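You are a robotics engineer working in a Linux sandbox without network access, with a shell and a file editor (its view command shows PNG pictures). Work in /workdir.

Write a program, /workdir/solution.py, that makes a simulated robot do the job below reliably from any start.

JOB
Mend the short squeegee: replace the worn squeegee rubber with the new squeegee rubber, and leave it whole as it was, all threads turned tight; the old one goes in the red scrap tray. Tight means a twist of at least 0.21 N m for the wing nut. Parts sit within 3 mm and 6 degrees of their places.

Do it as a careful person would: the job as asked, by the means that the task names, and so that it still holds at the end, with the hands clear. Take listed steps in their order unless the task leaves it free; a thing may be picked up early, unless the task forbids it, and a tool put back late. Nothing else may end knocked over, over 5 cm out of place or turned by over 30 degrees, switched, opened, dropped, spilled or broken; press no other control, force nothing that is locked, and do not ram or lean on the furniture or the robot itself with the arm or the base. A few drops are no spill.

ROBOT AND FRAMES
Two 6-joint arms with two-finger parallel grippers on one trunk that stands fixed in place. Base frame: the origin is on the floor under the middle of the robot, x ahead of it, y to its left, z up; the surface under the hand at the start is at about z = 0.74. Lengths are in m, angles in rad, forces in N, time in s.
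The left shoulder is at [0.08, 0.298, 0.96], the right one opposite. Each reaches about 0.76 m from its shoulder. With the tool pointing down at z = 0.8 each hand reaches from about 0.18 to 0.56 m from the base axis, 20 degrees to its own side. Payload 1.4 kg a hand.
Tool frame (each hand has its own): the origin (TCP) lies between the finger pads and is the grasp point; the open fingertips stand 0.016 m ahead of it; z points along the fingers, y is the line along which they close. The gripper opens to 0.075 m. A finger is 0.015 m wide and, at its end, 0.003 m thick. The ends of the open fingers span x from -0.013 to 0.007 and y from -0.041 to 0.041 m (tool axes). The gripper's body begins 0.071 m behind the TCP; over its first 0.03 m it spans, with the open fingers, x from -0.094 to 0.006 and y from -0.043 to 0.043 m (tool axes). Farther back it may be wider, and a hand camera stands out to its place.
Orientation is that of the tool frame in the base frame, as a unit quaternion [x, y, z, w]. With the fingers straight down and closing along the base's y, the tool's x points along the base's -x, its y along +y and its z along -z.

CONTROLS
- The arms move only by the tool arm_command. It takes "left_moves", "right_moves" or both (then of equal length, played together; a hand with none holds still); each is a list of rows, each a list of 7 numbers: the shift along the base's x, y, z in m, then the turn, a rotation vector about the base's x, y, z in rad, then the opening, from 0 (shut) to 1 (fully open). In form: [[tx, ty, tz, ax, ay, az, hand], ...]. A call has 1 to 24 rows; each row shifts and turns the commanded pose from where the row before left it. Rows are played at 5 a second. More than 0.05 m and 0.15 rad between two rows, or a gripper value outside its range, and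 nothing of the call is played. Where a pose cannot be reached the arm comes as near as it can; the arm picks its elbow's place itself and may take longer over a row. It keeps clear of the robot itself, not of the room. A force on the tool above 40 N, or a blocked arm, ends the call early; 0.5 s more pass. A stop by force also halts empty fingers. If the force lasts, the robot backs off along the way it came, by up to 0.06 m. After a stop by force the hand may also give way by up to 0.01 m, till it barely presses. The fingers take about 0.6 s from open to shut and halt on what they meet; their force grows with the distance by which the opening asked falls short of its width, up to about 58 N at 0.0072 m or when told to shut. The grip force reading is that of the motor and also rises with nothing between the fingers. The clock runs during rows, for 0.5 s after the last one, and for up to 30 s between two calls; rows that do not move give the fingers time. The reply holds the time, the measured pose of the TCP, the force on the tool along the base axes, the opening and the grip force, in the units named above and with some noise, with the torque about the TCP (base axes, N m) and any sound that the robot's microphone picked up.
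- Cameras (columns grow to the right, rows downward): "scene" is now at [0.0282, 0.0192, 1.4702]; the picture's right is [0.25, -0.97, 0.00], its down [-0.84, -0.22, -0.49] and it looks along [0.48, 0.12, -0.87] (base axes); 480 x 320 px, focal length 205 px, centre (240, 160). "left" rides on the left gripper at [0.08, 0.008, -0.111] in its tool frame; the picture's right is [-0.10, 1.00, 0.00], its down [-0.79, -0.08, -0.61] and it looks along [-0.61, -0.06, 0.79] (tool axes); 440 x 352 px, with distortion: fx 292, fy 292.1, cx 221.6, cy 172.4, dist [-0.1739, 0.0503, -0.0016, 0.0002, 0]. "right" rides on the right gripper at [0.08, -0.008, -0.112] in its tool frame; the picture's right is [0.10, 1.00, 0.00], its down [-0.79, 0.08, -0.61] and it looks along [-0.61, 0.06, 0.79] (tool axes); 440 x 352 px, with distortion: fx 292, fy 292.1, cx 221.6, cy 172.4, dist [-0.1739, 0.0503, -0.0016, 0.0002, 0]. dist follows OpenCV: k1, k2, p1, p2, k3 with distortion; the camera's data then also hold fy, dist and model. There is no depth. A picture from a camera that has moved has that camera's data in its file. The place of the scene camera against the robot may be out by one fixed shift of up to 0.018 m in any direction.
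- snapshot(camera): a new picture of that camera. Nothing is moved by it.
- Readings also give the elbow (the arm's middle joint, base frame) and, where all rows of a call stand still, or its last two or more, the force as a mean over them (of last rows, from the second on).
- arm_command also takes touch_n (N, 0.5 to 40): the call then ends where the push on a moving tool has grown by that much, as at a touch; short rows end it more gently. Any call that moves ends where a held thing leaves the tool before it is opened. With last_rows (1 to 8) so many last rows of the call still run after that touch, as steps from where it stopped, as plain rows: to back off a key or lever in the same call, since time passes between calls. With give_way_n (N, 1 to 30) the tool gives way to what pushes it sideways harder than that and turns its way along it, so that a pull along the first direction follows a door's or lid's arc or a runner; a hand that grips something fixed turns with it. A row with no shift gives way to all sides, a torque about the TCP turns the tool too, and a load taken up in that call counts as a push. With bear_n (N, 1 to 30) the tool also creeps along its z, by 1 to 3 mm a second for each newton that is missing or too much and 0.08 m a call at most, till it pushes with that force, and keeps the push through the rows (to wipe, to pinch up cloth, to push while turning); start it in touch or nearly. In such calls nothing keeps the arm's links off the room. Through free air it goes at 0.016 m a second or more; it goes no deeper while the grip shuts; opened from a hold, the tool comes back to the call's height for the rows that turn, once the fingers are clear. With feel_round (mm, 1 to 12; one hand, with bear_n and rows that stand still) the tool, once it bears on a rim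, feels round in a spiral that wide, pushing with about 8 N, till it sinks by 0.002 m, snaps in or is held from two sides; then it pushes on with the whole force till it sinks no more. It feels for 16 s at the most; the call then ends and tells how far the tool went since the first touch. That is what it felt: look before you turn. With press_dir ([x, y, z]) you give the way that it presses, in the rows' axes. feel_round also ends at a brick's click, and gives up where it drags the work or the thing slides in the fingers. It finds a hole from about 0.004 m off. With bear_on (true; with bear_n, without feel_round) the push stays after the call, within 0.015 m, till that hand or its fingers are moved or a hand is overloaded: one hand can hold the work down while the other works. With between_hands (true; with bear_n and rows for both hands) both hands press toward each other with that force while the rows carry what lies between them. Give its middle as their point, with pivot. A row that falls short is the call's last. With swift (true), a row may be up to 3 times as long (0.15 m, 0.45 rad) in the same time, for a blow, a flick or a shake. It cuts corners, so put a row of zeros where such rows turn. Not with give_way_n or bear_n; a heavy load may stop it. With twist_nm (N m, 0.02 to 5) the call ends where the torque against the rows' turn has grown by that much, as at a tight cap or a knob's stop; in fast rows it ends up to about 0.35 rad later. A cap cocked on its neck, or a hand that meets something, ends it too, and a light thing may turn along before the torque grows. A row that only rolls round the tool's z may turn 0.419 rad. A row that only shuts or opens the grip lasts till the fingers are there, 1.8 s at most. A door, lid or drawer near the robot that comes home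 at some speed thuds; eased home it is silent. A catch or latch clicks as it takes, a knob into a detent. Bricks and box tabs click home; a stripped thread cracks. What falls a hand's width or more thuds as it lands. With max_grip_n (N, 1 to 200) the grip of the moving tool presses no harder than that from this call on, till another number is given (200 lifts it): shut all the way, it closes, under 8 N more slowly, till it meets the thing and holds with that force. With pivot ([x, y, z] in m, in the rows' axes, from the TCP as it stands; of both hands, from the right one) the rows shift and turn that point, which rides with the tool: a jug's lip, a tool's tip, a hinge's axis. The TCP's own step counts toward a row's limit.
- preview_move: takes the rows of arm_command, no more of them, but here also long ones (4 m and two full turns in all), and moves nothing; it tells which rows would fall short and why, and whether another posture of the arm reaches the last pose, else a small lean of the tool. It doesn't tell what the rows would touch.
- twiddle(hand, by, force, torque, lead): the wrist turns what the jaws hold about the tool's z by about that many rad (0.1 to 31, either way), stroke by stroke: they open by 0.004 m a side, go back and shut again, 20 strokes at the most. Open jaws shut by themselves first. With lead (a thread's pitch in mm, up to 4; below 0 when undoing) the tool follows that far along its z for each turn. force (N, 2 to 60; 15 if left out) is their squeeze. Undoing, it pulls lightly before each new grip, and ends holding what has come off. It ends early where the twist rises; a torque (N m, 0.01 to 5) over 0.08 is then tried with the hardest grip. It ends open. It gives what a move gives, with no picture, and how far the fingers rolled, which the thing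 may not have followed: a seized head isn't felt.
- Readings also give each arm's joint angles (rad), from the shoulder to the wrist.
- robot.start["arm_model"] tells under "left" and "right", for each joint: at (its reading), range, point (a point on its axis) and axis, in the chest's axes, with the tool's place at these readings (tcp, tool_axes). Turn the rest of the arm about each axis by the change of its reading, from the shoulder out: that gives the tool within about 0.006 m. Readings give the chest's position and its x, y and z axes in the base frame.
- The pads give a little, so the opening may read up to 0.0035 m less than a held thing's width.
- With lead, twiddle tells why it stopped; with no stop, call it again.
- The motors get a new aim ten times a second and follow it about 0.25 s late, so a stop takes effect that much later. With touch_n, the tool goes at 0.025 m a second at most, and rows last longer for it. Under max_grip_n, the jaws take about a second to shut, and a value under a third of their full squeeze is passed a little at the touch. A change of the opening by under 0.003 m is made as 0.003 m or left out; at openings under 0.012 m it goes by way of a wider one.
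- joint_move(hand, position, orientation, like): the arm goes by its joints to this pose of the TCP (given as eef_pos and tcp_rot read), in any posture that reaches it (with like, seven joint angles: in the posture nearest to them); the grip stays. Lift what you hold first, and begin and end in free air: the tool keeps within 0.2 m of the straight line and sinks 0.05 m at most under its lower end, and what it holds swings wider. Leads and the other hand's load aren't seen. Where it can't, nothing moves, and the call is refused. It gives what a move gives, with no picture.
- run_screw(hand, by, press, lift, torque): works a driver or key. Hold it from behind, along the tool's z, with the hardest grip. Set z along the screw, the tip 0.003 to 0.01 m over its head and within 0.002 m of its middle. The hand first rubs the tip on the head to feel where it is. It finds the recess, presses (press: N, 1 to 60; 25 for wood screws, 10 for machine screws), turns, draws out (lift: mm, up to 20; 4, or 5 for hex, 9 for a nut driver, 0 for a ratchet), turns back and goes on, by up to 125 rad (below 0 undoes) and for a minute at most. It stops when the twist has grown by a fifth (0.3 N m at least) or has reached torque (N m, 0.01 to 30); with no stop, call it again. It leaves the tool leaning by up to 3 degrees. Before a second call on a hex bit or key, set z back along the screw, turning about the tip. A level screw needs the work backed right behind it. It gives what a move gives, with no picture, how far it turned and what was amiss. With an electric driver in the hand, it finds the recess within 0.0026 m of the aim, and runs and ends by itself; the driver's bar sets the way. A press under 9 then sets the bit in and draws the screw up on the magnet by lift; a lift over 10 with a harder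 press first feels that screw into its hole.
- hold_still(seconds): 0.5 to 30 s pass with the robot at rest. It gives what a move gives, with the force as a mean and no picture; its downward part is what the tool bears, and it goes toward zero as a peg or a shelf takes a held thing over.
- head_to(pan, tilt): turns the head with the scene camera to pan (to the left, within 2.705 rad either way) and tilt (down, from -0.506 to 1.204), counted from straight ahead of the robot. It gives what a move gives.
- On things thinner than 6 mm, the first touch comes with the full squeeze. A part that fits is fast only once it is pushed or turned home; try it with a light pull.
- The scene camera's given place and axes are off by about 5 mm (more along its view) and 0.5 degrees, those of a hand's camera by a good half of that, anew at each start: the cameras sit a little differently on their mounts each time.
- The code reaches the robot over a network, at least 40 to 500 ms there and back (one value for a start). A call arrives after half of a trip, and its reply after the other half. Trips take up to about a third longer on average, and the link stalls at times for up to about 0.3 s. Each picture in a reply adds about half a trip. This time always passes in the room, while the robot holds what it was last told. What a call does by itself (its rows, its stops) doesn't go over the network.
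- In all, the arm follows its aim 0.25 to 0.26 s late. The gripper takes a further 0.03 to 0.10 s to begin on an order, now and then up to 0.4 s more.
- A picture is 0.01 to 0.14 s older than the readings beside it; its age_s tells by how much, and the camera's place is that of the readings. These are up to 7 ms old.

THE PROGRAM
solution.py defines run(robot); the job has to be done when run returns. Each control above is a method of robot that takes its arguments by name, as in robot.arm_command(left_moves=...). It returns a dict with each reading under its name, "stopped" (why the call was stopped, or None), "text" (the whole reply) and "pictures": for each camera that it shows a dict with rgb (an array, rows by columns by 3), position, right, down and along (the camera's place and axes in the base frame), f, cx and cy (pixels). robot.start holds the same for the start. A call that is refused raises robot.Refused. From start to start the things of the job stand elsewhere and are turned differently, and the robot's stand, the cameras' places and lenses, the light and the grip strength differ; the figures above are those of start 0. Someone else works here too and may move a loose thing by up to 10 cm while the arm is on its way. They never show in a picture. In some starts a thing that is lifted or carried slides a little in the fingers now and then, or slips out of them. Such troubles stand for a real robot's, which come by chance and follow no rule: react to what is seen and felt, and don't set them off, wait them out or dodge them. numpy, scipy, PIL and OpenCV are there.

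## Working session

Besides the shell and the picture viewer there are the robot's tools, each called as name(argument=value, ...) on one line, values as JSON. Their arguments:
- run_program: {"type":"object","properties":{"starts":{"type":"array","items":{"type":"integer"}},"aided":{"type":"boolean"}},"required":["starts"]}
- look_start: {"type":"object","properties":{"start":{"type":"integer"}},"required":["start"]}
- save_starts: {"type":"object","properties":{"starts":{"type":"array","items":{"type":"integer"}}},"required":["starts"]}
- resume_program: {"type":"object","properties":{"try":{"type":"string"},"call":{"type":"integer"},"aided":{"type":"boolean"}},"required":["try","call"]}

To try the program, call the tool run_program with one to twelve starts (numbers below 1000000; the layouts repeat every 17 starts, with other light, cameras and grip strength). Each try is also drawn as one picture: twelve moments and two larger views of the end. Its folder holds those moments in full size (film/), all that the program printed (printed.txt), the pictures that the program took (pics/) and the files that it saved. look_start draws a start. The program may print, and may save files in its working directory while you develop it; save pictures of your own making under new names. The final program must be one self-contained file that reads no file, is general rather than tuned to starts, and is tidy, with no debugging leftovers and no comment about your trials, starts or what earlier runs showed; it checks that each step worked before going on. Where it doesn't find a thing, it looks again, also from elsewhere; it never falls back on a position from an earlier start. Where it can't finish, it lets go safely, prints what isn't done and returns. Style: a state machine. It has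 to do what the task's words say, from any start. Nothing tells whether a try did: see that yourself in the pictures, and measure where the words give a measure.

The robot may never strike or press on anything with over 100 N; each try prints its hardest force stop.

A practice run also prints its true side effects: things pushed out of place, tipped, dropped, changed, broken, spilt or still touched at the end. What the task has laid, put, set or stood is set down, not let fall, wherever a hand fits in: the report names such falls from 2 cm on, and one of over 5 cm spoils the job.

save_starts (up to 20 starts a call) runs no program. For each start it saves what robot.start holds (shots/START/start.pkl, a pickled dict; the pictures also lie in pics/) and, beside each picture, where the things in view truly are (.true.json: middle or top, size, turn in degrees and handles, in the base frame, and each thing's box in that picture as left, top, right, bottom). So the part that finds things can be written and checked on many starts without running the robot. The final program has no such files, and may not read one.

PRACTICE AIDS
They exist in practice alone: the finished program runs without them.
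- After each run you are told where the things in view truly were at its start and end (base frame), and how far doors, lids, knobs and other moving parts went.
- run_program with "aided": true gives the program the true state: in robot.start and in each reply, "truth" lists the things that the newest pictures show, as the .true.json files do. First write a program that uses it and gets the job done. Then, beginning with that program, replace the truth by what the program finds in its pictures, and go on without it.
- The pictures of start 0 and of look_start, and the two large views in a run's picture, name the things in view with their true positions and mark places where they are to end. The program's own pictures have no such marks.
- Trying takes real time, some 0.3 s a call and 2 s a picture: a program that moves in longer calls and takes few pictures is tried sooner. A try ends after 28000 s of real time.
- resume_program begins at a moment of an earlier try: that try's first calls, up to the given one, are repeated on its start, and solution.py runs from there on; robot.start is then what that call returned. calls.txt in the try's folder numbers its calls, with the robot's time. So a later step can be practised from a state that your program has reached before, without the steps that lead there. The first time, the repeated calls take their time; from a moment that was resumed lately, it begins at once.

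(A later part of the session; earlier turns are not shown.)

```bash
cd /workdir && cat src/b_view.py src/c_board.py src/e_cell.py
```

```text
# ---------------------------------------------------------------- pictures

class View:
    """A picture and the pose T of its camera."""

    def __init__(self, picture):
        self.rgb = np.asarray(picture["rgb"])
        self.h, self.w = self.rgb.shape[:2]
        self.f = np.array([picture["f"], picture.get("fy", picture["f"])], float)
        self.c = np.array([picture["cx"], picture["cy"]], float) - 0.5
        self.dist = np.array(picture.get("dist", np.zeros(5)), float)
        axes = np.array([picture["right"], picture["down"], picture["along"]], float).T
        self.read = frame(picture["position"], Rotation.from_matrix(axes).as_matrix())
        self.T = self.read
        self.log = np.log(self.rgb.astype(np.float32) + 8)
        soft = cv2.GaussianBlur(self.log, (0, 0), 0.8)
        self.warmth = soft[..., 0] - soft[..., 2]
        self.greenness = soft[..., 1] - (soft[..., 0] + soft[..., 2]) / 2
        self.lightness = soft.mean(2)
        self.tone = self.wood = self.tensor = self.tool = None
        self.sure = False
        self.hidden = np.zeros((self.h, self.w), np.uint8)

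    @property
    def eye(self):
        return self.T[:3, 3]

    def gradients(self):
        """The products xx, xy and yy of the colour gradient."""
        if self.tensor is None:
            soft = cv2.GaussianBlur(self.log, (0, 0), 0.7)
            grey = soft.mean(2, keepdims=True)
            gx, gy = (cv2.Sobel(np.concatenate([grey, 2 * (soft - grey)], 2), -1, *d) / 8 for d in ((1, 0), (0, 1)))
            self.tensor = np.stack([(gx * gx).sum(2), (gx * gy).sum(2), (gy * gy).sum(2)], -1)
        return self.tensor

    def lens(self, Q):
        z = np.maximum(Q[..., 2], 1e-3)
        x, y = Q[..., 0] / z, Q[..., 1] / z
        k1, k2, p1, p2, k3 = self.dist.tolist()
        r2 = np.minimum(x * x + y * y, 2.5)
        k = 1 + r2 * (k1 + r2 * (k2 + r2 * k3))
        u = x * k + 2 * p1 * x * y + p2 * (r2 + 2 * x * x)
        v = y * k + p1 * (r2 + 2 * y * y) + 2 * p2 * x * y
        (fx, fy), (cx, cy) = self.f.tolist(), self.c.tolist()
        return np.stack([u * fx + cx, v * fy + cy], -1)

    def pixels(self, P):
        return self.lens((np.asarray(P) - self.eye) @ self.T[:3, :3])

    def inside(self, uv, margin=0):
        return (uv >= margin).all(-1) & (uv < np.array([self.w, self.h]) - 1 - margin).all(-1)

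    def rays(self, uv):
        K = np.array([[self.f[0], 0, self.c[0]], [0, self.f[1], self.c[1]], [0, 0, 1]])
        n = cv2.undistortPointsIter(np.asarray(uv, float).reshape(-1, 1, 2), K, self.dist, None, None,
                                    (cv2.TERM_CRITERIA_COUNT, 20, 0)).reshape(-1, 2)
        return np.c_[n, np.ones(len(n))] @ self.T[:3, :3].T

    def hit(self, uv, z=0.0):
        d = self.rays(uv)
        return self.eye + d * ((z - self.eye[2]) / d[:, 2])[:, None]

    def grid(self, plane, shape, step):
        """Pixels of a grid that starts at the origin of the frame plane and runs along its x and y."""
        M = (inv(self.T) @ plane).astype(np.float32)
        i = np.arange(shape[0], dtype=np.float32)[:, None, None] * step
        j = np.arange(shape[1], dtype=np.float32)[None, :, None] * step
        return self.lens(M[:3, 3] + i * M[:3, 0] + j * M[:3, 1]).astype(np.float32)

    def slide(self, P):
        """How the board points P under fixed pixels move when the camera is nudged."""
        d = P - self.eye
        J = np.concatenate([np.tile(np.eye(3), (len(d), 1, 1)), np.cross(d[:, None], np.eye(3))], 2)
        return J[:, :2] - (d[:, :2] / d[:, 2:])[:, :, None] * J[:, 2:]

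    def cover(self, T, lo, hi):
        """Mask of the box from lo to hi in the frame T."""
        axes = [np.linspace(a, b, n) for a, b, n in zip(lo, hi, (5, 7, 2))]
        uv = self.pixels(apply(T, np.stack(np.meshgrid(*axes), -1).reshape(-1, 3)))
        mask = np.zeros((self.h, self.w), np.uint8)
        cv2.fillConvexPoly(mask, cv2.convexHull(np.clip(uv, -2000, 2000).round().astype(np.int32)), 1)
        return mask

    def tone_at(self, P):
        """The typical colour of the picture at the points P."""
        uv = self.pixels(P)
        u, v = uv[self.inside(uv)].round().astype(int).T
        lit = self.lightness[v, u] > np.percentile(self.lightness[v, u], 80) - 0.5
        return np.array([np.median(c[v, u][lit]) for c in (self.warmth, self.greenness, self.lightness)])

    def mark_wood(self, margin=0.0):
        """Marks the bare board with its specks."""
        warm, green, light = self.tone
        m = (abs(self.warmth - warm) < 0.17) & (abs(self.greenness - green) < 0.07) & (self.lightness > light - 0.9)
        m = cv2.morphologyEx(m.astype(np.uint8), cv2.MORPH_OPEN, disk(2))
        _, label, stats, _ = cv2.connectedComponentsWithStats(1 - m, connectivity=4)
        speck = stats[:, cv2.CC_STAT_AREA] < 700
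        speck[0] = True
        grow = np.array([margin, margin, 0])
        m = speck[label].astype(np.uint8) * (1 - self.cover(np.eye(4), HOLDER_BOX[0] - grow, HOLDER_BOX[1] + grow))
        m[[0, -1]] = m[:, [0, -1]] = 0
        self.wood = cv2.erode(m, disk(3))

    def colour(self, name):
        """How much each pixel has that colour, from 0 to 1, judged against the board's tone."""
        warm, green, light = (c - t for c, t in zip((self.warmth, self.greenness, self.lightness), self.tone))
        if name == "dark":
            return ramp(light, -0.55, -1.0) * ramp(warm, 0.35, 0.1) * ramp(green, 0.25, 0.1)
        if name == "green":
            return ramp(green, 0.15, 0.4)
        if name == "red":
            return ramp(green, -0.14, -0.26)
        return ramp(warm, 0.2, 0.45) * ramp(green, -0.25, -0.12)


def find_pattern(views, z, centre, reach, yaws, patches, step=0.002):
    """Finds a flat pattern at the height z. A patch is (colour, weight, x from, x to, half length).

    Returns its frame and how well it fits, 1 at best."""
    rim = int(np.ceil(max(max(abs(p[2]), abs(p[3]), p[4]) for p in patches) / step)) + 1
    n = int(reach / step) + rim
    plane = frame((centre[0] - n * step, centre[1] - n * step, z))
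    seen, colours = 0, {p[0]: 0 for p in patches}
    for view in views:
        uv = view.grid(plane, (2 * n + 1, 2 * n + 1), step)
        weight = cv2.remap(1 - view.hidden.astype(np.float32), uv, None, cv2.INTER_NEAREST)
        seen = seen + weight
        for name in colours:
            colours[name] = colours[name] + weight * cv2.remap(view.colour(name), uv, None, cv2.INTER_LINEAR)
    layers = {name: c / np.maximum(seen, 1) for name, c in colours.items()}
    layers["seen"] = np.minimum(seen, 1)
    best, m = (-np.inf, None), 2 * (n - rim) + 1
    for yaw in yaws:
        M = cv2.getRotationMatrix2D((n, n), -yaw / DEG, 1)
        sums = {name: cv2.integral(cv2.warpAffine(layer, M, seen.shape)) for name, layer in layers.items()}
        fit = 0
        for name, weight, x0, x1, half in patches:
            a, b, c, d = (rim + int(round(e / step + 0.5 + 1e-6)) for e in (x0, x1, -half, half))
            total, area = (S[b:b + m, d:d + m] - S[a:a + m, d:d + m] - S[b:b + m, c:c + m] + S[a:a + m, c:c + m]
                           for S in (sums[name], sums["seen"]))
            size = (b - a) * (d - c)
            fit = fit + weight * (total + 0.25 * (size - area)) / size
        i, j = np.unravel_index(np.argmax(fit), fit.shape)
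        if fit[i, j] > best[0]:
            best = (fit[i, j], flat_frame(centre[0], centre[1], z, yaw) @ frame(((i + rim - n) * step, (j + rim - n) * step, 0)))
    return best[1], best[0]


def slab_pattern(colour, half, border=0.008):
    """A rectangle of one colour with none of it round about."""
    x, y = half[:2]
    ratio = (x + border) * (y + border) / (x * y)
    return [(colour, 1 + 0.5 / (ratio - 1), -x, x, y), (colour, -0.5 * ratio / (ratio - 1), -x - border, x + border, y + border)]


SQUEEGEE_PATTERN = [("dark", 0.4, -0.011, 0.011, 0.08), ("orange", 0.5, -0.034, -0.011, 0.08),
                    ("orange", 0.4, 0.035, 0.059, 0.08), ("orange", -0.3, -0.011, 0.03, 0.08),
                    ("orange", -0.6, -0.06, 0.085, 0.12), ("dark", -0.5, -0.06, 0.085, 0.12)]


def box_outline(eye, half, step=0.003):
    """Points along the outline of a box about the origin as seen from eye, with directions and inner points."""
    points, along = [], []
    for k in range(3):
        a, b = (i for i in range(3) if i != k)
        for sa in (-1, 1):
            for sb in (-1, 1):
                if (sa * eye[a] > half[a]) != (sb * eye[b] > half[b]):
                    q = np.zeros((max(2, int(2 * half[k] / step)), 3))
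                    q[:, k] = np.linspace(-1, 1, len(q)) * (half[k] - 0.002)
                    q[:, a], q[:, b] = sa * half[a], sb * half[b]
                    points.append(q)
                    along.append(np.tile(np.eye(3)[k], (len(q), 1)))
    points, along = np.vstack(points), np.vstack(along)
    return points, along, points * along


def finger_outline(width):
    """The same for the two fingertips, from the point between them, in the tool's axes."""
    edges = [((5.8, 0.7, 0), (5.8, 1.9, 0), 3), ((5.8, 2.9, -2), (5.8, 5.5, -16), 12),
             ((3.8, 0, 0), (-3.9, 0, 0), 7), ((-7.6, 0, -2), (-23.1, 0.4, -20), 12)]
    points = np.vstack([np.linspace(a, b, n) for a, b, n in edges]) / 1000 + (0, width / 2 + 0.0003, 0)
    along = np.vstack([np.tile(unit(np.subtract(b, a)), (n, 1)) for a, b, n in edges])
    inner = np.tile((0, width / 2 + 0.002, -0.01), (len(points), 1))
    return tuple(np.vstack([a, a * (1, -1, 1)]) for a in (points, along, inner))


def outline_pixels(view, T, outline):
    """Pixels and outward normals of an outline that is given in the frame T."""
    points, along, inner = outline
    uv = view.pixels(apply(T, points))
    normal = unit((view.pixels(apply(T, points + along * 1e-4)) - uv)[:, ::-1] * (1, -1))
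    return uv, normal * np.sign(((uv - view.pixels(apply(T, inner))) * normal).sum(1))[:, None]


def find_edges(image, uv, normal, reach, least):
    """Along each normal, the place where the image falls most steeply."""
    d = np.arange(-reach - 1.5, reach + 1.6, 0.5)
    side = normal[:, ::-1] * (1, -1)
    profile = sum(sample(image, (uv + side * k)[:, None] + normal[:, None] * d[:, None]) for k in (-1, 0, 1)) / 3
    fall, d = (profile[:, :-4] - profile[:, 4:]) / 2, d[2:-2]
    k = np.argmax(fall[:, 1:-1] * (1 - 0.4 * (d[1:-1] / (reach + 1)) ** 2), 1) + 1
    a, b, c = (fall[np.arange(len(k)), k + i] for i in (-1, 0, 1))
    offset = d[k] + 0.5 * np.clip((a - c) / np.minimum(2 * (a - 2 * b + c), -1e-9), -1, 1)
    return uv + normal * offset[:, None], (b > least) & (b >= a) & (b >= c)


def fit_outline(shots, place, spread, reaches, least=4.0):
    """Fits an outline to the edges in pictures.

    A shot is (view, image that is high inside the outline, outline as a function of the frame, hidden
    pixels or None); place gives the frame from parameters that are expected within spread of zero.
    Returns the parameters and the share of the outline in view that was found."""
    x = np.zeros(len(spread) + 1)
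    for reach in reaches:
        seen, expected = [], 0
        for view, image, shape, hidden in shots:
            outline = shape(place(x))
            uv, normal = outline_pixels(view, place(x), outline)
            visible = view.inside(uv, 3)
            if hidden is not None:
                visible &= sample(hidden, uv[None])[0] == 0
            edge, ok = find_edges(image, uv, normal, reach, least)
            ok &= visible
            expected += visible.sum()
            seen.append((view, outline[0][ok], edge[ok], normal[ok]))

        def misses(y):
            T = place(y)
            return np.concatenate([((v.pixels(apply(T, P)) - e) * n).sum(1) + y[-1] for v, P, e, n in seen])

        scale, prior = max(0.3, reach / 8), np.r_[spread, 0.3]
        for _ in range(4):
            r = misses(x)
            J = np.stack([(misses(x + e) - r) / 1e-3 for e in np.diag(prior) * 1e-3], 1)
            w = 1 / (1 + (r / scale) ** 2) / (2 * scale) ** 2
            x = x - prior * np.linalg.solve((J.T * w) @ J + np.eye(len(x)), (J.T * w) @ r + x / prior)
    return x[:-1], (abs(misses(x)) < 0.8).sum() / max(expected, 20)


def box_shape(view, half):
    return lambda T: box_outline(apply(inv(T), view.eye), half)


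def darkness(view):
    return -np.minimum(view.rgb.max(2), 130).astype(np.float32)


def circle_edges(x, y, z, radius, n):
    a = (np.arange(n) + 0.5) * 2 * np.pi / n
    return np.c_[x + radius * np.cos(a), y + radius * np.sin(a), z + 0 * a, -np.sin(a), np.cos(a), 0 * a]


def line_edges(a, b, n):
    a, b = np.array(a, float), np.array(b, float)
    return np.c_[a + (np.arange(n)[:, None] + 0.5) / n * (b - a), np.tile(unit(b - a), (n, 1))]


def nut_edges():
    """Points and directions of the edges on a wing nut's upper side; its wings lie along x."""
    edges = [circle_edges(0, 0, HUB_TOP, 0.0065, 28), circle_edges(0, 0, HUB_TOP, 0.003, 16)]
    for s in (-1, 1):
        root, peak, end = (np.array([s * r, 0, z]) for r, z in ((0.0055, HUB_TOP), (0.0112, 0.0187), (0.0152, 0.0177)))
        side = np.array([0, 0.0018, 0])
        edges += [line_edges(a + t, b + t, n) for a, b, n in ((root, peak, 4), (peak, end, 3)) for t in (side, -side)]
        edges += [line_edges(a - side, a + side, 2) for a in (peak, end)]
    return np.vstack(edges)


def held_nut_edges(near):
    """Those edges of a nut between the fingers that run across its wings; near is the camera's side of it along x."""
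    top, bottom = circle_edges(0, 0, HUB_TOP, 0.0065, 48), circle_edges(0, 0, 0, 0.0065, 48)
    beside = (abs(top[:, 1]) > 0.002) & (abs(top[:, 1]) < 0.0055)
    return np.vstack([top[beside], bottom[beside & (bottom[:, 0] * near > 0)]]
                     + [line_edges((-near * x, -0.0015, z), (-near * x, 0.0015, z), 5) for x, z in ((0.0112, 0.0187), (0.0152, 0.0177))])


def stud_edges(eye, foot):
    """The same for a stud that shows from the height foot up, as seen from eye."""
    side = 0.003 * unit(np.cross(eye, (0, 0, 1)))
    rim, base = circle_edges(0, 0, STUD_TOP - 0.0007, 0.003, 20), circle_edges(0, 0, foot, 0.0033, 16)
    return np.vstack([circle_edges(0, 0, STUD_TOP, 0.0023, 8), rim[rim[:, :2] @ eye[:2] < 0], base[base[:, :2] @ eye[:2] > 0]]
                     + [line_edges(t + (0, 0, foot + 0.001), t + (0, 0, STUD_TOP - 0.001), 10) for t in (side, -side)])


def edge_fit(view, edges, frames):
    """How clearly the edges show, from 0 to 1, with the thing in each of the frames."""
    M = (inv(view.T) @ frames).astype(np.float32)
    points, along = (edges[:, k:k + 3].astype(np.float32) @ M[:, :3, :3].transpose(0, 2, 1) for k in (0, 3))
    points += M[:, None, :3, 3]
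    uv = view.lens(points)
    t = unit(view.lens(points + along * np.float32(1e-3)) - uv)
    J = cv2.remap(view.gradients(), uv, None, cv2.INTER_CUBIC)
    across = J[..., 0] * t[..., 1] ** 2 - 2 * J[..., 1] * t[..., 0] * t[..., 1] + J[..., 2] * t[..., 0] ** 2
    across, askew = np.sqrt(np.maximum([across, J[..., 0] + J[..., 2] - across], 0))
< truncated lines 297-400 >
...view.eye[2] / d) ** 2 * (0.25 / d) ** 4).astype(np.float32), mask.shape[::-1])
            weight = sharp * mask * cv2.blur(mask, (9, 9))
            total[cut] += image * weight[..., None]
            weights[cut] += weight
        self.map = total / np.maximum(weights, 1e-9)[..., None], (weights > 0).astype(np.float32), np.zeros(2, int)

    def match_specks(self, view, reach):
        """Corrects the camera's pose roughly, from specks that are sought within reach."""
        top = self.top_view(view)
        if top is None:
            return
        image, mask, known, known_mask = (cv2.resize(X, None, fx=0.5, fy=0.5, interpolation=cv2.INTER_AREA)
                                          for X in (top[0] * top[1][..., None], top[1], *self.map[:2]))
        lo, pad, h = top[2] * self.BLOCK // 2, int(reach / self.STEP / 2) + 1, 8
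        known = cv2.copyMakeBorder(known, pad, pad, pad, pad, cv2.BORDER_CONSTANT, value=0)
        corner = cv2.cornerMinEigenVal(image.mean(2), 7) * (cv2.blur(mask, (9, 9)) > 0.9) * (cv2.blur(mask, (17, 17)) > 0.7)
        corner *= known_mask[lo[0]:lo[0] + mask.shape[0], lo[1]:lo[1] + mask.shape[1]] > 0.5
        corner[:h] = corner[-h - 1:] = corner[:, :h] = corner[:, -h - 1:] = 0
        peaks = np.argwhere((corner == cv2.dilate(corner, disk(6))) & (corner > 0))
        pairs = []
        for i, j in sorted(peaks.tolist(), key=lambda p: -corner[p[0], p[1]])[:60]:
            patch, (a, b) = image[i - h:i + h + 1, j - h:j + h + 1], lo + (i, j)
            window = known[a - h:a + h + 1 + 2 * pad, b - h:b + h + 1 + 2 * pad]
            energy = cv2.boxFilter((window ** 2).sum(2), -1, (2 * h + 1,) * 2, normalize=False)[h:-h, h:-h]
            own = (patch ** 2).sum()
            fit = cv2.matchTemplate(window, patch, cv2.TM_CCORR) / np.sqrt(np.maximum(energy, 0.3 * own) * own)
            _, best, _, (db, da) = cv2.minMaxLoc(fit)
            if best > 0.55:
                pairs.append(((a, b, -0.25), (a + da - pad, b + db - pad, -0.25)))
        if len(pairs) < 6:
            return
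        here, there = self.CORNER + (np.array(pairs).transpose(1, 0, 2) * 2 + 0.5) * self.STEP
        _, agree = cv2.estimateAffine2D(here[:, :2] * 1e3, there[:, :2] * 1e3, ransacReprojThreshold=1.5 + reach * 80)
        if agree is None or agree.sum() < 6:
            return
        weight, uv, moved = agree[:, 0].astype(float), view.pixels(here), np.zeros(6)
        firm = np.repeat([2 / reach, 0.5 / reach], 3) ** 2
        for k in range(8):
            P = view.hit(uv)
            miss, J = (there - P)[:, :2] / 0.001, view.slide(P) / 0.001
            if k > 1:
                weight = 1 / (1 + (miss ** 2).sum(1) / 2) ** 2
            d = np.linalg.solve(np.einsum("n,nai,naj->ij", weight, J, J) + np.diag(firm),
                                np.einsum("n,nai,na->i", weight, J, miss) - moved * firm)
            view.T, moved = nudged(view.T, d), moved + d

    def locate(self, view, reach):
        """Finds the camera's pose from a guess that is good to about reach. Tells whether it did."""
        for r in (reach, 0.008) if reach > 0.012 else (reach,):
            view.mark_wood(0.002 + r / 4)
            self.match_specks(view, r)
        view.mark_wood(0.002)
        moved = np.zeros(6)
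        for _ in range(10):
            found = self.shifts(self.top_view(view), self.map)
            if found is None:
                return False
            J = view.slide(found[0])
            d = self.solve([(np.arange(6), J, *found[1:3])], np.repeat([0.003, 0.015], 3), -moved)
            view.T, moved = nudged(view.T, d), moved + d
            if abs(J @ d).mean() < 1.5e-5:
                break
        view.quality = len(found[0]), found[3]
        return len(found[0]) >= 30 and found[3] > 0.6

    def adjust(self, rounds):
        """Makes the poses of all the map's pictures agree with each other."""
        n = len(self.views)
        for _ in range(rounds if n > 1 else 0):
            tops, terms = [self.top_view(v) for v in self.views], []
            for a in range(n):
                for b in range(a):
                    found = self.shifts(tops[a], tops[b])
                    if found is not None:
                        J = np.concatenate([self.views[a].slide(found[0]), -self.views[b].slide(found[0])], 2)
                        terms.append((np.r_[6 * a:6 * a + 6, 6 * b:6 * b + 6], J, *found[1:3]))
            x = self.solve(terms, np.tile(np.repeat([0.01, 0.05], 3), n), np.zeros(6 * n)).reshape(n, 6)
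            for view, d in zip(self.views, x):
                view.T = nudged(view.T, d)
            if abs(x[:, :3]).max() < 1e-4:
                break
        self.draw()

    def rebase(self, origin, scale=1.0):
        """Makes the frame origin the work frame, and scale the unit of length."""
        for view in self.views:
            view.T = inv(origin) @ view.T
            view.T[:3, 3] /= scale
            view.mark_wood(0.002)
        self.draw()


# ---------------------------------------------------------------- the workplace

class Cell:
    """The two hands, the board's map, and looking."""
    # The left hand's poses for mapping the board: x, y, z and yaw in degrees. The right hand's are mirrored.
    SURVEY = [(-0.07, 0.03, 0.15, 0), (-0.07, 0.1, 0.14, -40), (-0.03, 0.06, 0.11, -90), (-0.05, 0.2, 0.12, -80),
              (-0.07, 0.24, 0.13, 0), (-0.01, 0.14, 0.08, 30), (-0.085, 0.08, 0.07, 0), (-0.085, 0.0, 0.07, -90)]

    def __init__(self, robot):
        self.robot = robot
        self.hands = [Hand(robot, "left"), Hand(robot, "right")]
        self.board = Board()

    def other(self, hand):
        return self.hands[hand is self.hands[0]]

    def park(self, hand):
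        """Takes a hand up and aside."""
        p = apply(twist(hand.errors[9:15]) @ hand.work, (0.24, 0.36 * hand.sign, BOARD_TOP + 0.19))
        self.rise(hand, 0.065)
        hand.unread = np.zeros(6)
        hand.move((*p, yaw_of(hand.work), 0), trim=np.zeros(6), pace=0.045, spin=0.2)
        hand.parked = True

    def find_squeegee_from_afar(self):
        """Sets the work frame roughly, from the head's camera."""
        for head in (None, (0.0, 1.0), (0.35, 0.95), (-0.35, 0.95), (0.0, 0.7)):
            if head:
                for hand in self.hands:
                    if not hand.parked:
                        self.park(hand)
                self.robot.head_to(pan=head[0], tilt=head[1])
            view = View(self.robot.snapshot(camera="scene")["pictures"]["scene"])
            view.T = frame((0, 0, -BOARD_TOP)) @ view.read
            ground = np.stack(np.meshgrid(np.linspace(0.2, 0.65, 40), np.linspace(-0.4, 0.4, 60), 0), -1).reshape(-1, 3)
            uv = view.pixels(ground)
            ground, (u, v) = ground[view.inside(uv)], uv[view.inside(uv)].round().astype(int).T
            bright = view.lightness[v, u] > np.percentile(view.lightness[v, u], 60) - 0.3
            warm = view.warmth[v, u] > np.percentile(view.warmth[v, u][bright], 10) + 0.2
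            if (bright & warm).sum() < 50:
                continue
            view.tone = view.tone_at(ground[bright & warm])
            T, fit = find_pattern([view], BAR_TOP, (0.42, 0.0), 0.35, np.arange(-45, 46, 3) * DEG, SQUEEGEE_PATTERN, 0.003)
            print(f"head camera: squeegee at {T[:2, 3].round(3)}, fit {fit:.2f}")
            if fit > 0.45:
                for hand in self.hands:
                    hand.work = inv(frame((0, 0, BOARD_TOP - BAR_TOP)) @ T)
                    hand.take_pose()
                return
        raise Trouble("the squeegee was not found")

    def rebase(self, origin, scale=1.0):
        self.board.rebase(origin, scale)
        for hand in self.hands:
            hand.work = inv(origin) @ hand.work
            hand.learn(3)
            hand.take_pose()

    def centre_on_bar(self):
        """Ties the work frame and its scale to the clamp bar as it lies on the studs."""
        rough, _ = find_pattern(self.board.views, BAR_TOP, (0, 0), 0.04, np.arange(-8, 8.1) * DEG, SQUEEGEE_PATTERN, 0.001)
        rough[2, 3] = 0

        def place(x):
            return rough @ flat_frame(x[0], x[1], 0, x[2]) @ np.diag([1 + x[3]] * 3 + [1]) @ frame((0, 0, BAR_TOP - BAR_HALF[2]))

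        shots = [(v, darkness(v), box_shape(v, BAR_HALF), v.hidden) for v in self.board.views
                 if v.inside(v.pixels([(0, -0.03, BAR_TOP), (0, 0.03, BAR_TOP)])).any()]
        x, share = fit_outline(shots, place, (0.004, 0.004, 0.03, 0.03), (8, 6, 4, 2, 2))
        print(f"bar: off by {(place(x)[:2, 3] * 1000).round(1)} mm, {x[2] / DEG:.2f} degrees, scale {x[3] * 100:.2f} %, share {share:.2f}")
        if share < 0.4:
            raise Trouble("the clamp bar was not made out")
        self.rebase(rough @ flat_frame(x[0], x[1], 0, x[2]), 1 + x[3])

    def finger_mask(self, hand, view):
        T, mask = hand.tool_in(view), np.zeros((view.h, view.w), np.uint8)
        for s in (-1, 1):
            for (z0, back0, thick0), (z1, back1, thick1) in (((0.001, -0.007, 0.004), (-0.02, -0.025, 0.008)),
                                                             ((-0.02, -0.025, 0.008), (-0.07, -0.07, 0.03))):
                P = [(x, s * (hand.width / 2 + y), z) for z, back, thick in ((z0, back0, thick0), (z1, back1, thick1))
                     for x in (back, 0.007) for y in (-0.0005, thick)]
                cv2.fillConvexPoly(mask, cv2.convexHull(view.pixels(apply(T, P)).round().astype(np.int32)), 1)
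        mask[int(view.pixels(apply(T, (0.007, 0, -0.075)))[1]):] = 1
        return cv2.dilate(mask, disk(2))

    def within_reach(self, hand, pose):
        """The pose, drawn toward the shoulder as far as needed."""
        pose = np.array(pose, float)
        for _ in range(20):
            if hand.margin(pose) > 0.05:
                break
            pose[:2] += 0.015 * unit((hand.shoulder() - pose[:3])[:2])
        return pose

    def survey(self):
        """Maps the board with both hands' cameras, and learns the arms' errors on the way."""
        front = np.stack(np.meshgrid(np.linspace(-0.14, -0.05, 20), np.linspace(-0.3, 0.3, 60), 0), -1).reshape(-1, 3)
        first = max(self.hands, key=lambda h: h.margin((-0.06, 0, 0.15, 0, 0)))
        for hand in (first, self.other(first)):
            s, hand.parked = hand.sign, False
            for x, y, z, yaw in self.SURVEY:
                hand.move(self.within_reach(hand, (x, s * y, z, s * yaw * DEG, 0)), rest=1)
                view = hand.picture()
                if hand.tone is None:
                    view.tone = hand.tone = view.tone_at(front)
                view.hidden = self.finger_mask(hand, view)
                if not self.board.views:
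                    T, fit = find_pattern([view], BAR_TOP, (0, 0), 0.07, np.arange(-12, 12.1, 1) * DEG, SQUEEGEE_PATTERN, 0.001)
                    print(f"hand camera: squeegee at {T[:2, 3].round(3)}, fit {fit:.2f}")
                    if fit < 0.3:
                        continue
                    view.T = inv(frame((0, 0, -BAR_TOP)) @ T) @ view.T
                    view.mark_wood(0.006)
                elif not self.board.locate(view, 0.06 if len(hand.sights) < 3 else 0.025):
                    print("survey: picture not placed", hand.side, x, y)
                    continue
                self.board.views.append(view)
                hand.sights.append((view, hand.q))
                self.board.adjust(3 if len(self.board.views) < 5 else 0)
                if len(self.board.views) == 3:
                    self.centre_on_bar()
                hand.learn(3)
            if len(hand.sights) < 5 or not hand.calibrate_camera([view for view, _ in hand.sights]):
                raise Trouble(f"the {hand.side} hand could not find its bearings")
            hand.learn(3)
            if hand is first:
                self.park(hand)
        self.board.adjust(4)
        self.centre_on_bar()

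    def look(self, hand):
        """A picture. It is sure where the board told its camera's pose; else that rests on the readings."""
        view = hand.picture()
        guess = view.T
        for reach in (0.008, 0.02):
            view.T = guess
            if self.board.locate(view, reach) and np.linalg.norm(gap(view.T, guess) * np.repeat([1, 0.2], 3)) < 0.015:
                view.sure = True
                break
        else:
            view.T = guess
        view.hidden = self.finger_mask(hand, view)
        view.tool = hand.tool_in(view)
        hand.unread = gap(view.tool, hand.believed())
        return view

    def check(self, hand, why):
        """Raises Trouble where a move ended early or the load has left the fingers."""
        part = hand.load
        if part and why:
            hand.jaws(0)
        if part and hand.width < 0.002:
            hand.load = None
            part.T = flat_frame(*(hand.where() @ part.held)[:2, 3], 0, yaw_of(hand.where() @ part.held))
            part.lost = True
            raise Trouble(f"the {part.name} slipped out of the fingers")
        if why:
            raise Trouble(f"the {hand.side} arm was stopped: {why}")

    def rise(self, hand, height):
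        """Goes straight up to at least that height; a load goes in short steps, so that it draws off the studs freely."""
        if not hand.load and hand.pose[2] < height - 0.002:
            self.check(hand, hand.move(np.r_[hand.pose[:2], height, hand.pose[3:]], trim=hand.trim / 2, pace=0.008))
        for _ in range(12):
            if hand.where()[2, 3] > height - (0.003 if hand.load else 0.01):
                break
            self.check(hand, hand.correct(hand.shifted(z=np.clip(height - hand.pose[2], 0, 0.007)), (0.8, 0.8, 0.5)))

    def travel(self, hand, pose, opening=None):
        """Goes up, across and down to pose, with the other hand out of the way."""
        other = self.other(hand)
        if not other.parked:
            self.park(other)
        hand.parked = False
        height = CARRY_HEIGHT + GRIP_HEIGHT if hand.load else 0.065
        self.rise(hand, height)
        hand.opening = hand.opening if opening is None else opening
        hand.unread = np.zeros(6)
        above = np.r_[pose[:2], max(height, pose[2]), pose[3:]]
        trim = np.r_[0, 0, np.clip(hand.trim[2] / 2, 0, 0.004), 0, 0, 0]
        pace, spin = (0.015, 0.14) if hand.load else (0.03, 0.25)
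        self.check(hand, hand.move(above, trim=trim, pace=pace, spin=spin, rest=1))
        if pose[2] < height - 1e-6:
            self.check(hand, hand.move(pose, pace=0.006, rest=1))

    def lower(self, hand, pose):
        """Goes down to pose in short steps, or until the hand stops following. Returns how far above pose it is."""
        while hand.pose[2] > pose[2] + 1e-6:
            self.check(hand, hand.correct(np.r_[pose[:2], max(pose[2], hand.pose[2] - 0.003), pose[3:]], (0.5, 0.5, 0)))
            if hand.miss()[2] < -0.0035:
                break
        return hand.where()[2, 3] - pose[2]
```

```bash
cd /workdir && sed -n 290,320p src/b_view.py && sed -n 1,82p src/c_board.py && cat src/f_parts.py
```

```text
    points, along = (edges[:, k:k + 3].astype(np.float32) @ M[:, :3, :3].transpose(0, 2, 1) for k in (0, 3))
    points += M[:, None, :3, 3]
    uv = view.lens(points)
    t = unit(view.lens(points + along * np.float32(1e-3)) - uv)
    J = cv2.remap(view.gradients(), uv, None, cv2.INTER_CUBIC)
    across = J[..., 0] * t[..., 1] ** 2 - 2 * J[..., 1] * t[..., 0] * t[..., 1] + J[..., 2] * t[..., 0] ** 2
    across, askew = np.sqrt(np.maximum([across, J[..., 0] + J[..., 2] - across], 0))
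    seen = cv2.remap(1 - view.hidden, uv, None, cv2.INTER_NEAREST)
    return (seen * (across - askew) / (across + askew + 0.05)).sum(1) / np.maximum(seen.sum(1), 0.7 * len(edges))


def match_edges(shots, T, reach, step):
    """Seeks a thing within reach of the frame T: shifts and turns about its own axes.

    A shot is (view, edges). Returns the best frame and its fit."""
    reach, step = np.array(reach, float), np.array(step, float)
    best, counts = np.zeros(6), np.round(reach / step)
    for _ in range(7):
        X = best + np.stack(np.meshgrid(*(np.arange(-n, n + 1) for n in counts)), -1).reshape(-1, 6) * step
        frames = np.tile(np.eye(4), (len(X), 1, 1))
        frames[:, :3, 3], frames[:, :3, :3] = X[:, :3], Rotation.from_rotvec(X[:, 3:]).as_matrix()
        frames = T @ frames
        fit = np.concatenate([np.mean([edge_fit(view, edges, frames[k:k + 4000]) for view, edges in shots], 0)
                              for k in range(0, len(X), 4000)])
        k = np.argmax(fit)
        best, counts, step = X[k], np.sign(reach), step * 0.6
    return frames[k], fit[k]


# ---------------------------------------------------------------- the board as a landmark

class Board:
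    """A top view of the board's grain and specks, made from the hands' pictures; it tells where a camera is."""
    STEP, BLOCK, BLOCKS = 0.0007, 16, (30, 74)
    CORNER = np.array([-0.2, -0.41, 0.0])

    def __init__(self):
        self.views = []
        self.map = None
        i, j = np.meshgrid(*((np.arange(n) + 0.5) * self.BLOCK - 0.5 for n in self.BLOCKS), indexing="ij")
        self.centres = self.CORNER + np.stack([i, j, 0 * i], -1) * self.STEP

    def top_view(self, view):
        """The fine pattern of the wood in a picture, where it is valid, and its first block; or None."""
        uv = view.pixels(self.centres)
        seen = (cv2.remap(view.wood, uv.astype(np.float32), None, cv2.INTER_NEAREST) > 0)
        seen &= np.linalg.norm(self.centres - view.eye, axis=-1) < 0.45
        if not seen.any():
            return None
        at = np.argwhere(seen)
        lo, hi = np.maximum(at.min(0) - 1, 0), np.minimum(at.max(0) + 2, self.BLOCKS)
        uv = view.grid(frame(self.CORNER + np.r_[lo, 0] * self.BLOCK * self.STEP), (hi - lo) * self.BLOCK, self.STEP)
        mask = cv2.remap(view.wood, uv, None, cv2.INTER_NEAREST).astype(np.float32)
        image = cv2.remap(view.log, uv, None, cv2.INTER_LINEAR) * mask[..., None]
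        fine, broad = (cv2.GaussianBlur(image, (0, 0), s) / np.maximum(cv2.GaussianBlur(mask, (0, 0), s), 1e-3)[..., None]
                       for s in (1.3, 4.0))
        return (fine - broad) * mask[..., None], cv2.erode(mask, disk(3)), lo

    def shifts(self, A, B):
        """Block by block, the normal equations for the shift between two top views; or None."""
        if A is None or B is None:
            return None
        lo = np.maximum(A[2], B[2])
        size = np.minimum(*(X[2] + np.array(X[1].shape) // self.BLOCK for X in (A, B))) - lo
        if size.min() < 1:
            return None
        cut_a, cut_b = (tuple(slice(s * self.BLOCK, (s + n) * self.BLOCK) for s, n in zip(lo - X[2], size)) for X in (A, B))
        mask, a, b = A[1][cut_a] * B[1][cut_b], A[0][cut_a], B[0][cut_b]
        if mask.sum() < 2000:
            return None

        def mean(X):
            X = X[..., 0] + X[..., 1] + X[..., 2] if X.ndim == 3 else X
            return cv2.resize(X * mask, size[::-1].tolist(), interpolation=cv2.INTER_AREA).astype(float)

        filled, aa, bb = mean(mask), mean(a * a), mean(b * b)
        likeness = mean(a * b) / np.sqrt(aa * bb + 1e-14)
        ka, kb = (np.kron((e + 1e-7) ** -0.5, np.ones((self.BLOCK,) * 2)).astype(np.float32)[..., None] for e in (aa, bb))
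        gx, gy = ((cv2.Sobel(a, -1, *d) * ka + cv2.Sobel(b, -1, *d) * kb) / 16 for d in ((0, 1), (1, 0)))
        diff, ok = a * ka - b * kb, (filled > 0.3) & (likeness > 0.55)
        if ok.sum() < 8:
            return None
        weight, xy = (filled * 6 / (1.02 - likeness))[ok, None], mean(gx * gy)
        H = np.stack([mean(gx * gx), xy, xy, mean(gy * gy)], -1)[ok] * weight / self.STEP ** 2
        r = np.stack([mean(gx * diff), mean(gy * diff)], -1)[ok] * weight / self.STEP
        return self.centres[tuple((np.argwhere(ok) + lo).T)], H.reshape(-1, 2, 2), r, ok.sum() / (filled > 0.3).sum()

    @staticmethod
    def solve(terms, spread, pull):
        """Robust least squares over terms (columns, J, H, r), with a prior toward pull."""
        x = np.zeros(len(spread))
        for _ in range(4):
            A, g = np.diag(spread ** -2.0), pull / spread ** 2
            for columns, J, H, r in terms:
                e = r - np.einsum("nab,nb->na", H, J @ x[columns])
                miss = (e * np.linalg.solve(H + 1e3 * np.eye(2), e[..., None])[..., 0]).sum(1)
                Jw = J / (1 + miss / (2 * np.median(miss) + 1))[:, None, None]
                A[np.ix_(columns, columns)] += np.einsum("nai,naj->ij", Jw, H @ J)
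                g[columns] += np.einsum("nai,na->i", Jw, r)
            x = np.linalg.solve(A, g)
        return x

    def draw(self):
        shape = tuple(n * self.BLOCK for n in self.BLOCKS)
        total, weights = np.zeros(shape + (3,), np.float32), np.zeros(shape, np.float32)
        for view in self.views:
            image, mask, lo = self.top_view(view)
            blocks = tuple(slice(s, s + n // self.BLOCK) for s, n in zip(lo, mask.shape))
            cut = tuple(slice(s.start * self.BLOCK, s.stop * self.BLOCK) for s in blocks)
            d = np.linalg.norm(self.centres[blocks] - view.eye, axis=-1)
            sharp = cv2.resize(((view.eye[2] / d) ** 2 * (0.25 / d) ** 4).astype(np.float32), mask.shape[::-1])
# ---------------------------------------------------------------- the parts

class Grip:
    """How a hand holds a part: at which point of it, how turned against it, and how leaning."""

    def __init__(self, hand, point, angle, lean, cost):
        self.hand, self.point, self.angle, self.lean, self.cost = hand, point, angle, lean, cost

    def pose(self, T, above=0.0):
        p = apply(T, self.point) + (0, 0, above)
        return np.r_[p, self.hand.bearing(p) + wrap(yaw_of(T) + self.angle - self.hand.bearing(p)), self.lean]


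class Slab:
    """The clamp bar or a rubber. Its frame T lies on its underside, midway between its holes."""
    LYING = np.array([0.004, 0.006, 0.004, 0.06, 0.1, 0.05])
    NUDGED = np.array([0.003, 0.003, 1e-5, 1e-4, 1e-4, 0.03])

    def __init__(self, name, colour, half, hole_x=0.0, z=0.0):
        self.name, self.colour, self.half = name, colour, half
        self.width, self.height = 2 * half[0], 2 * half[2]
        self.opening = self.width + 0.016
        self.middle = frame((-hole_x, 0, half[2]))
        self.T = frame((0, 0, z))
        self.lost = False
        self.held = None

    def grips(self, hand):
        """Across its width and a little toward the camera, which then sees both ends."""
        return [Grip(hand, (self.middle[0, 3], side * offset, GRIP_HEIGHT), -side * np.pi / 2, lean * DEG, cost)
                for side in (-1, 1) for offset, lean, cost in ((0.018, 10, 0), (0.018, 17, 0.01), (0.03, 17, 0.02), (0.03, 24, 0.03))]

    def cover(self, view):
        return view.cover(self.T @ self.middle, -self.half - 0.001, self.half + 0.001)

    def shade(self, view):
        """An image that is high on this part."""
        if self.colour == "dark":
            return darkness(view)
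        return 200 * (view.greenness + (view.warmth / 2 if self.colour == "orange" else 0))

    def fit(self, views, T, spread, reaches=(10, 8, 6, 4, 2, 2)):
        """The frame near T at which the outline fits the pictures, and the share of it that was found."""
        shots = [(v, self.shade(v), box_shape(v, self.half), v.hidden) for v in views]
        x, share = fit_outline(shots, lambda y: T @ twist(y) @ self.middle, spread, reaches)
        return T @ twist(x), share

    def seek(self, views, z, reach, swing):
        """The rough frame of the part at the height z, within reach and swing of where it was, and its fit."""
        pattern, top, fit = slab_pattern(self.colour, self.half), self.T @ self.middle, 0.0
        for far, wide, step, notch in ((reach, swing, 0.002, 3 * DEG), (0.006, 3 * DEG, 0.001, DEG)):
            yaws = yaw_of(top) + np.arange(-wide, wide + 1e-6, notch)
            top, fit = find_pattern(views, z + self.height, top[:2, 3], far, yaws, pattern, step)
        return top @ frame((0, 0, -self.half[2])) @ inv(self.middle), fit

    def turned(self, T):
        return T @ self.middle @ flat_frame(0, 0, 0, np.pi) @ inv(self.middle)

    def spot(self, views, reach=0.14):
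        """Finds the part in the pictures. Tells whether it did."""
        near, fit = self.seek(views, self.T[2, 3], 0.012, 6 * DEG)
        found = []
        if fit > 0.4 and not self.lost:
            T, share = self.fit(views, self.T, self.LYING)
            found += [(T, share + 0.05), self.fit(views, near, self.LYING, (20, 14, 10, 6, 4, 2, 2))]
        if not found or max(share for _, share in found) < 0.6 or self.seek(views, self.T[2, 3], reach, np.pi / 2)[1] > fit + 0.1:
            for z in (0.0, 0.008, 0.016, 0.03):
                rough, fit = self.seek(views, z, reach, np.pi / 2)
                if fit > 0.4:
                    found.append(self.fit(views, rough, self.LYING * 2, (20, 14, 10, 6, 4, 2, 2)))
        T, share = max(found, key=lambda f: f[1], default=(None, 0))
        if share < 0.45:
            return False
        if self.middle[0, 3] and (self.lost or apart(T, self.T) > 0.02):
            T = min((T, self.turned(T)), key=lambda F: self.light_in_holes(views, F))
        self.T, self.lost = T, False
        return True

    def light_in_holes(self, views, T):
        holes = apply(T, [(0, s * STUD_Y, self.height - 0.001) for s in (-1, 1)])
        return sum(sample(cv2.erode(v.lightness, disk(2)), v.pixels(holes)[None]).sum() for v in views)

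    def take(self, view):
        """Notes how the part sits in the fingers that have just shut on it."""
        floor = min((0.0, 0.008, PLATE_TOP, RUBBER_TOP), key=lambda z: abs(z - self.T[2, 3]))
        if tilt_of(self.T) < 2 * DEG and abs(floor - self.T[2, 3]) < 0.002:
            self.T, _ = self.fit([view], flat_frame(*self.T[:2, 3], floor, yaw_of(self.T)), self.NUDGED)
        else:
            self.T, _ = self.fit([view], self.T, self.LYING)
        self.held = inv(view.tool) @ self.T

    def edges(self, eye):
        """The edges of its top, of its holes and of the end that faces eye."""
        (x, y, _), m, top = self.half, self.middle[0, 3], self.height
        return np.vstack([line_edges((m - x, s * y, z), (m + x, s * y, z), 10) for s, z in ((-1, top), (1, top), (np.sign(eye[1]), 0))]
                         + [line_edges((m + s * x, -y, top), (m + s * x, y, top), 10) for s in (-1, 1)]
                         + [circle_edges(0, s * STUD_Y, top, 0.0036, 14) for s in (-1, 1)])

    def follow(self, view):
        """Looks how far the part has sunk and swung between the fingers, and allows for it. Tells whether its seat is known."""
        guess, pivot = view.tool @ self.held, inv(self.held)[:3, 3] + (0, 0, 0.002)
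        shots = [(view, self.edges(apply(inv(guess), view.eye)) - np.r_[pivot, 0, 0, 0])]
        (T, fit), (shifted, better) = (match_edges(shots, guess @ frame(pivot), (0, along, 0.003, 0.25, 0, 0), (1, 0.002, 0.001, 0.02, 1, 1))
                                       for along in (0, 0.012))
        known = fit > max(0.4, better - 0.07)
        if better > 0.4:
            self.held = inv(view.tool) @ (T if known else shifted) @ frame(-pivot)
        self.T = view.tool @ self.held
        print(f"follow {self.name} {(gap(self.T, guess) * np.repeat([1000, 1 / DEG], 3)).round(1)} {fit:.2f} {better:.2f}")
        return known


class Tray(Slab):
    """The scrap tray. It stands level, and is told by its red silhouette."""

    def __init__(self):
        super().__init__("scrap tray", "red", TRAY_HALF)

    def fit(self, views, T):
        """The frame near T whose box holds all the red, with only red within its rim; and the fit in the worst picture."""
        seen = [(1 - v.hidden) * (1 - v.colour("orange")) for v in views]
        red = [v.colour("red") * s for v, s in zip(views, seen)]
        other = [s - r for s, r in zip(seen, red)]

        def totals(images, F, foot=0.0, margin=0.0):
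            x, y = self.half[:2] + margin
            return np.array([image[v.cover(F, (-x, -y, foot), (x, y, self.height)) > 0].sum() for v, image in zip(views, images)])

        moves = np.stack(np.meshgrid(*[(0, 1, -1)] * 3), -1).reshape(-1, 3)
        for step in (0.016, 0.008, 0.004, 0.002, 0.001):
            for _ in range(12):
                frames = [T @ flat_frame(x, y, 0, 10 * yaw) for x, y, yaw in moves * step]
                gain = np.array([(totals(red, F) - totals(other, F, self.height)).sum() for F in frames])
                best = np.argmax(gain - 3000 * step * abs(moves).sum(1))
                T = frames[best]
                if best == 0:
                    break
        whole = totals(red, T, margin=0.03) + totals(other, T, self.height)
        return T, min((totals(red, T) / np.maximum(whole, 1))[whole > 3000], default=0.0)

    def spot(self, views, reach=0.14):
        T, fit = self.fit(views, self.T)
        if self.lost or fit < 0.8:
            T, fit = self.fit(views, self.seek(views, 0.0, reach, np.pi / 2)[0])
        if fit > 0.75:
            self.T, self.lost = T, False
        return fit > 0.75

    def holds(self, slab):
        corners = apply(inv(self.T) @ slab.T @ slab.middle, [slab.half * (a, b, 1) for a in (-1, 1) for b in (-1, 1)])
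        return not slab.lost and (abs(corners[:, :2]) < self.half[:2]).all() and corners[:, 2].max() < self.height


class Nut:
    """A wing nut. Its frame T lies under its hub, with x along the wings.

    wound is the height that it would have on its stud if the thread had no end."""
    EDGES = nut_edges()
    name, width, height, opening = "wing nut", 0.0125, 0.019, 0.03

    def __init__(self, end):
        self.end = end
        self.T = flat_frame(0, end * STUD_Y, BAR_TOP, np.pi / 2)
        self.wound = BAR_TOP
        self.lost = False
        self.held = self.twin = None

    def grips(self, hand):
        """By the hub, with the wings between the fingers."""
        return [Grip(hand, (0, 0, GRIP_HEIGHT), angle, lean * DEG, cost) for angle in (0, np.pi) for lean, cost in ((10, 0), (16, 0.01))]

    def cover(self, view):
        return view.cover(self.T, (-0.016, -0.007, 0), (0.016, 0.007, self.height))

    def match(self, views, T, reach, swing, rise=0.0):
        return match_edges([(v, self.EDGES) for v in views], T, (*np.broadcast_to(reach, 2), rise, 0, 0, swing),
                           (0.001, 0.001, 0.001, 1, 1, 0.15))

    def hubs(self, view, z, reach):
        """The likeliest places of a hub that stands at the height z, away from the studs and the other nut."""
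        steps = np.arange(-reach, reach, 0.001)
        P = np.stack(np.meshgrid(self.T[0, 3] + steps, self.T[1, 3] + steps, z), -1).reshape(-1, 3)
        free = view.inside(view.pixels(P), 12) & (np.linalg.norm(P[:, :2] - self.twin.T[:2, 3], axis=1) > 0.014)
        for s in (-1, 1):
            free &= np.linalg.norm(P[:, :2] - view.hit(view.pixels([(0, s * STUD_Y, STUD_TOP)]), z + HUB_TOP)[:, :2], axis=1) > 0.005
        frames, fit = np.tile(np.eye(4), (free.sum(), 1, 1)), np.zeros(len(P), np.float32)
        frames[:, :3, 3] = P[free]
        fit[free] = np.concatenate([[]] + [edge_fit(view, self.EDGES[:44:2], frames[k:k + 4000]) for k in range(0, len(frames), 4000)])
        peaks = np.flatnonzero((fit == cv2.dilate(fit.reshape(len(steps), -1), disk(5)).ravel()) & (fit > 0.25))
        return P[peaks[np.argsort(-fit[peaks])][:8]]

    def spot(self, views, reach=0.14):
        """Finds the nut in the pictures: where it was, on its stud, or upright somewhere near."""
        on_stud = flat_frame(0, self.end * STUD_Y, THREAD_START, yaw_of(self.T))
        T, fit = self.match(views, self.T, 0.004, np.pi / 2)
        if self.lost or fit < 0.3:
            found = [self.match(views, on_stud, 0.003, np.pi / 2)]
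            found += [self.match(views, flat_frame(*p, yaw_of(self.T)), 0.001, np.pi / 2)
                      for z in (-0.009, 0.0, PLATE_TOP, RUBBER_TOP, BAR_TOP) for p in self.hubs(views[-1], z, reach)]
            T, fit = max(found, key=lambda f: f[1])
            if fit < 0.36:
                return False
        self.T, self.lost = T, False
        return True

    def seat(self, view, reach, swing=0.0):
        """The nut's frame between the fingers, sought within reach and swing of where it was taken, and its fit."""
        T = view.tool @ self.held
        edges = held_nut_edges(np.sign(apply(inv(T), view.eye)[0]))
        return match_edges([(view, edges)], T, (reach, 0, 0, 0, swing, 0), (reach / 8, 1, 1, 1, 0.05, 1))

    def take(self, view):
        self.held = inv(view.tool) @ self.T
        self.held[1, 3] = 0
        print("take", (gap(self.seat(view, 0.0007)[0], view.tool @ self.held) * 1000).round(2), self.seat(view, 0.0007)[1])
        self.T = self.seat(view, 0.0007)[0]
        self.held = inv(view.tool) @ self.T

    def follow(self, view):
        """Tells whether the nut still sits in the fingers as it was taken."""
        self.T = view.tool @ self.held
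        T, fit = self.seat(view, 0.005, 0.4)
        print(f"follow nut {(gap(T, self.T) * np.repeat([1000, 1 / DEG], 3)).round(1)} {self.seat(view, 0.0007)[1]:.2f} {fit:.2f}")
        return self.seat(view, 0.0007)[1] > fit - 0.15


class Holder:
    """The squeegee's holder; it has a little play between its cleats."""

    def __init__(self):
        self.T = np.eye(4)

    def stud(self, end, z=0.0):
        return self.T @ frame((0, end * STUD_Y, z))

    def spot(self, views, ends, foot):
        """Finds the studs that show from the height foot up, in pictures from two sides. Tells whether it did."""
        shots = [(v, np.vstack([stud_edges(v.eye - (0, end * STUD_Y, 0), foot) + (0, end * STUD_Y, 0, 0, 0, 0) for end in ends]))
                 for v in views]
        T, fit = match_edges(shots, np.eye(4), (0.003, 0.003, 0, 0, 0, 0.02 * (len(ends) > 1)), (0.0005, 0.0005, 1, 1, 1, 0.01))
        print(f"studs {ends}: {(T[:2, 3] * 1000).round(2)} {yaw_of(T) / DEG:.2f} fit {fit:.2f}")
        if fit > 0.25:
            self.T = T
        return fit > 0.25
```

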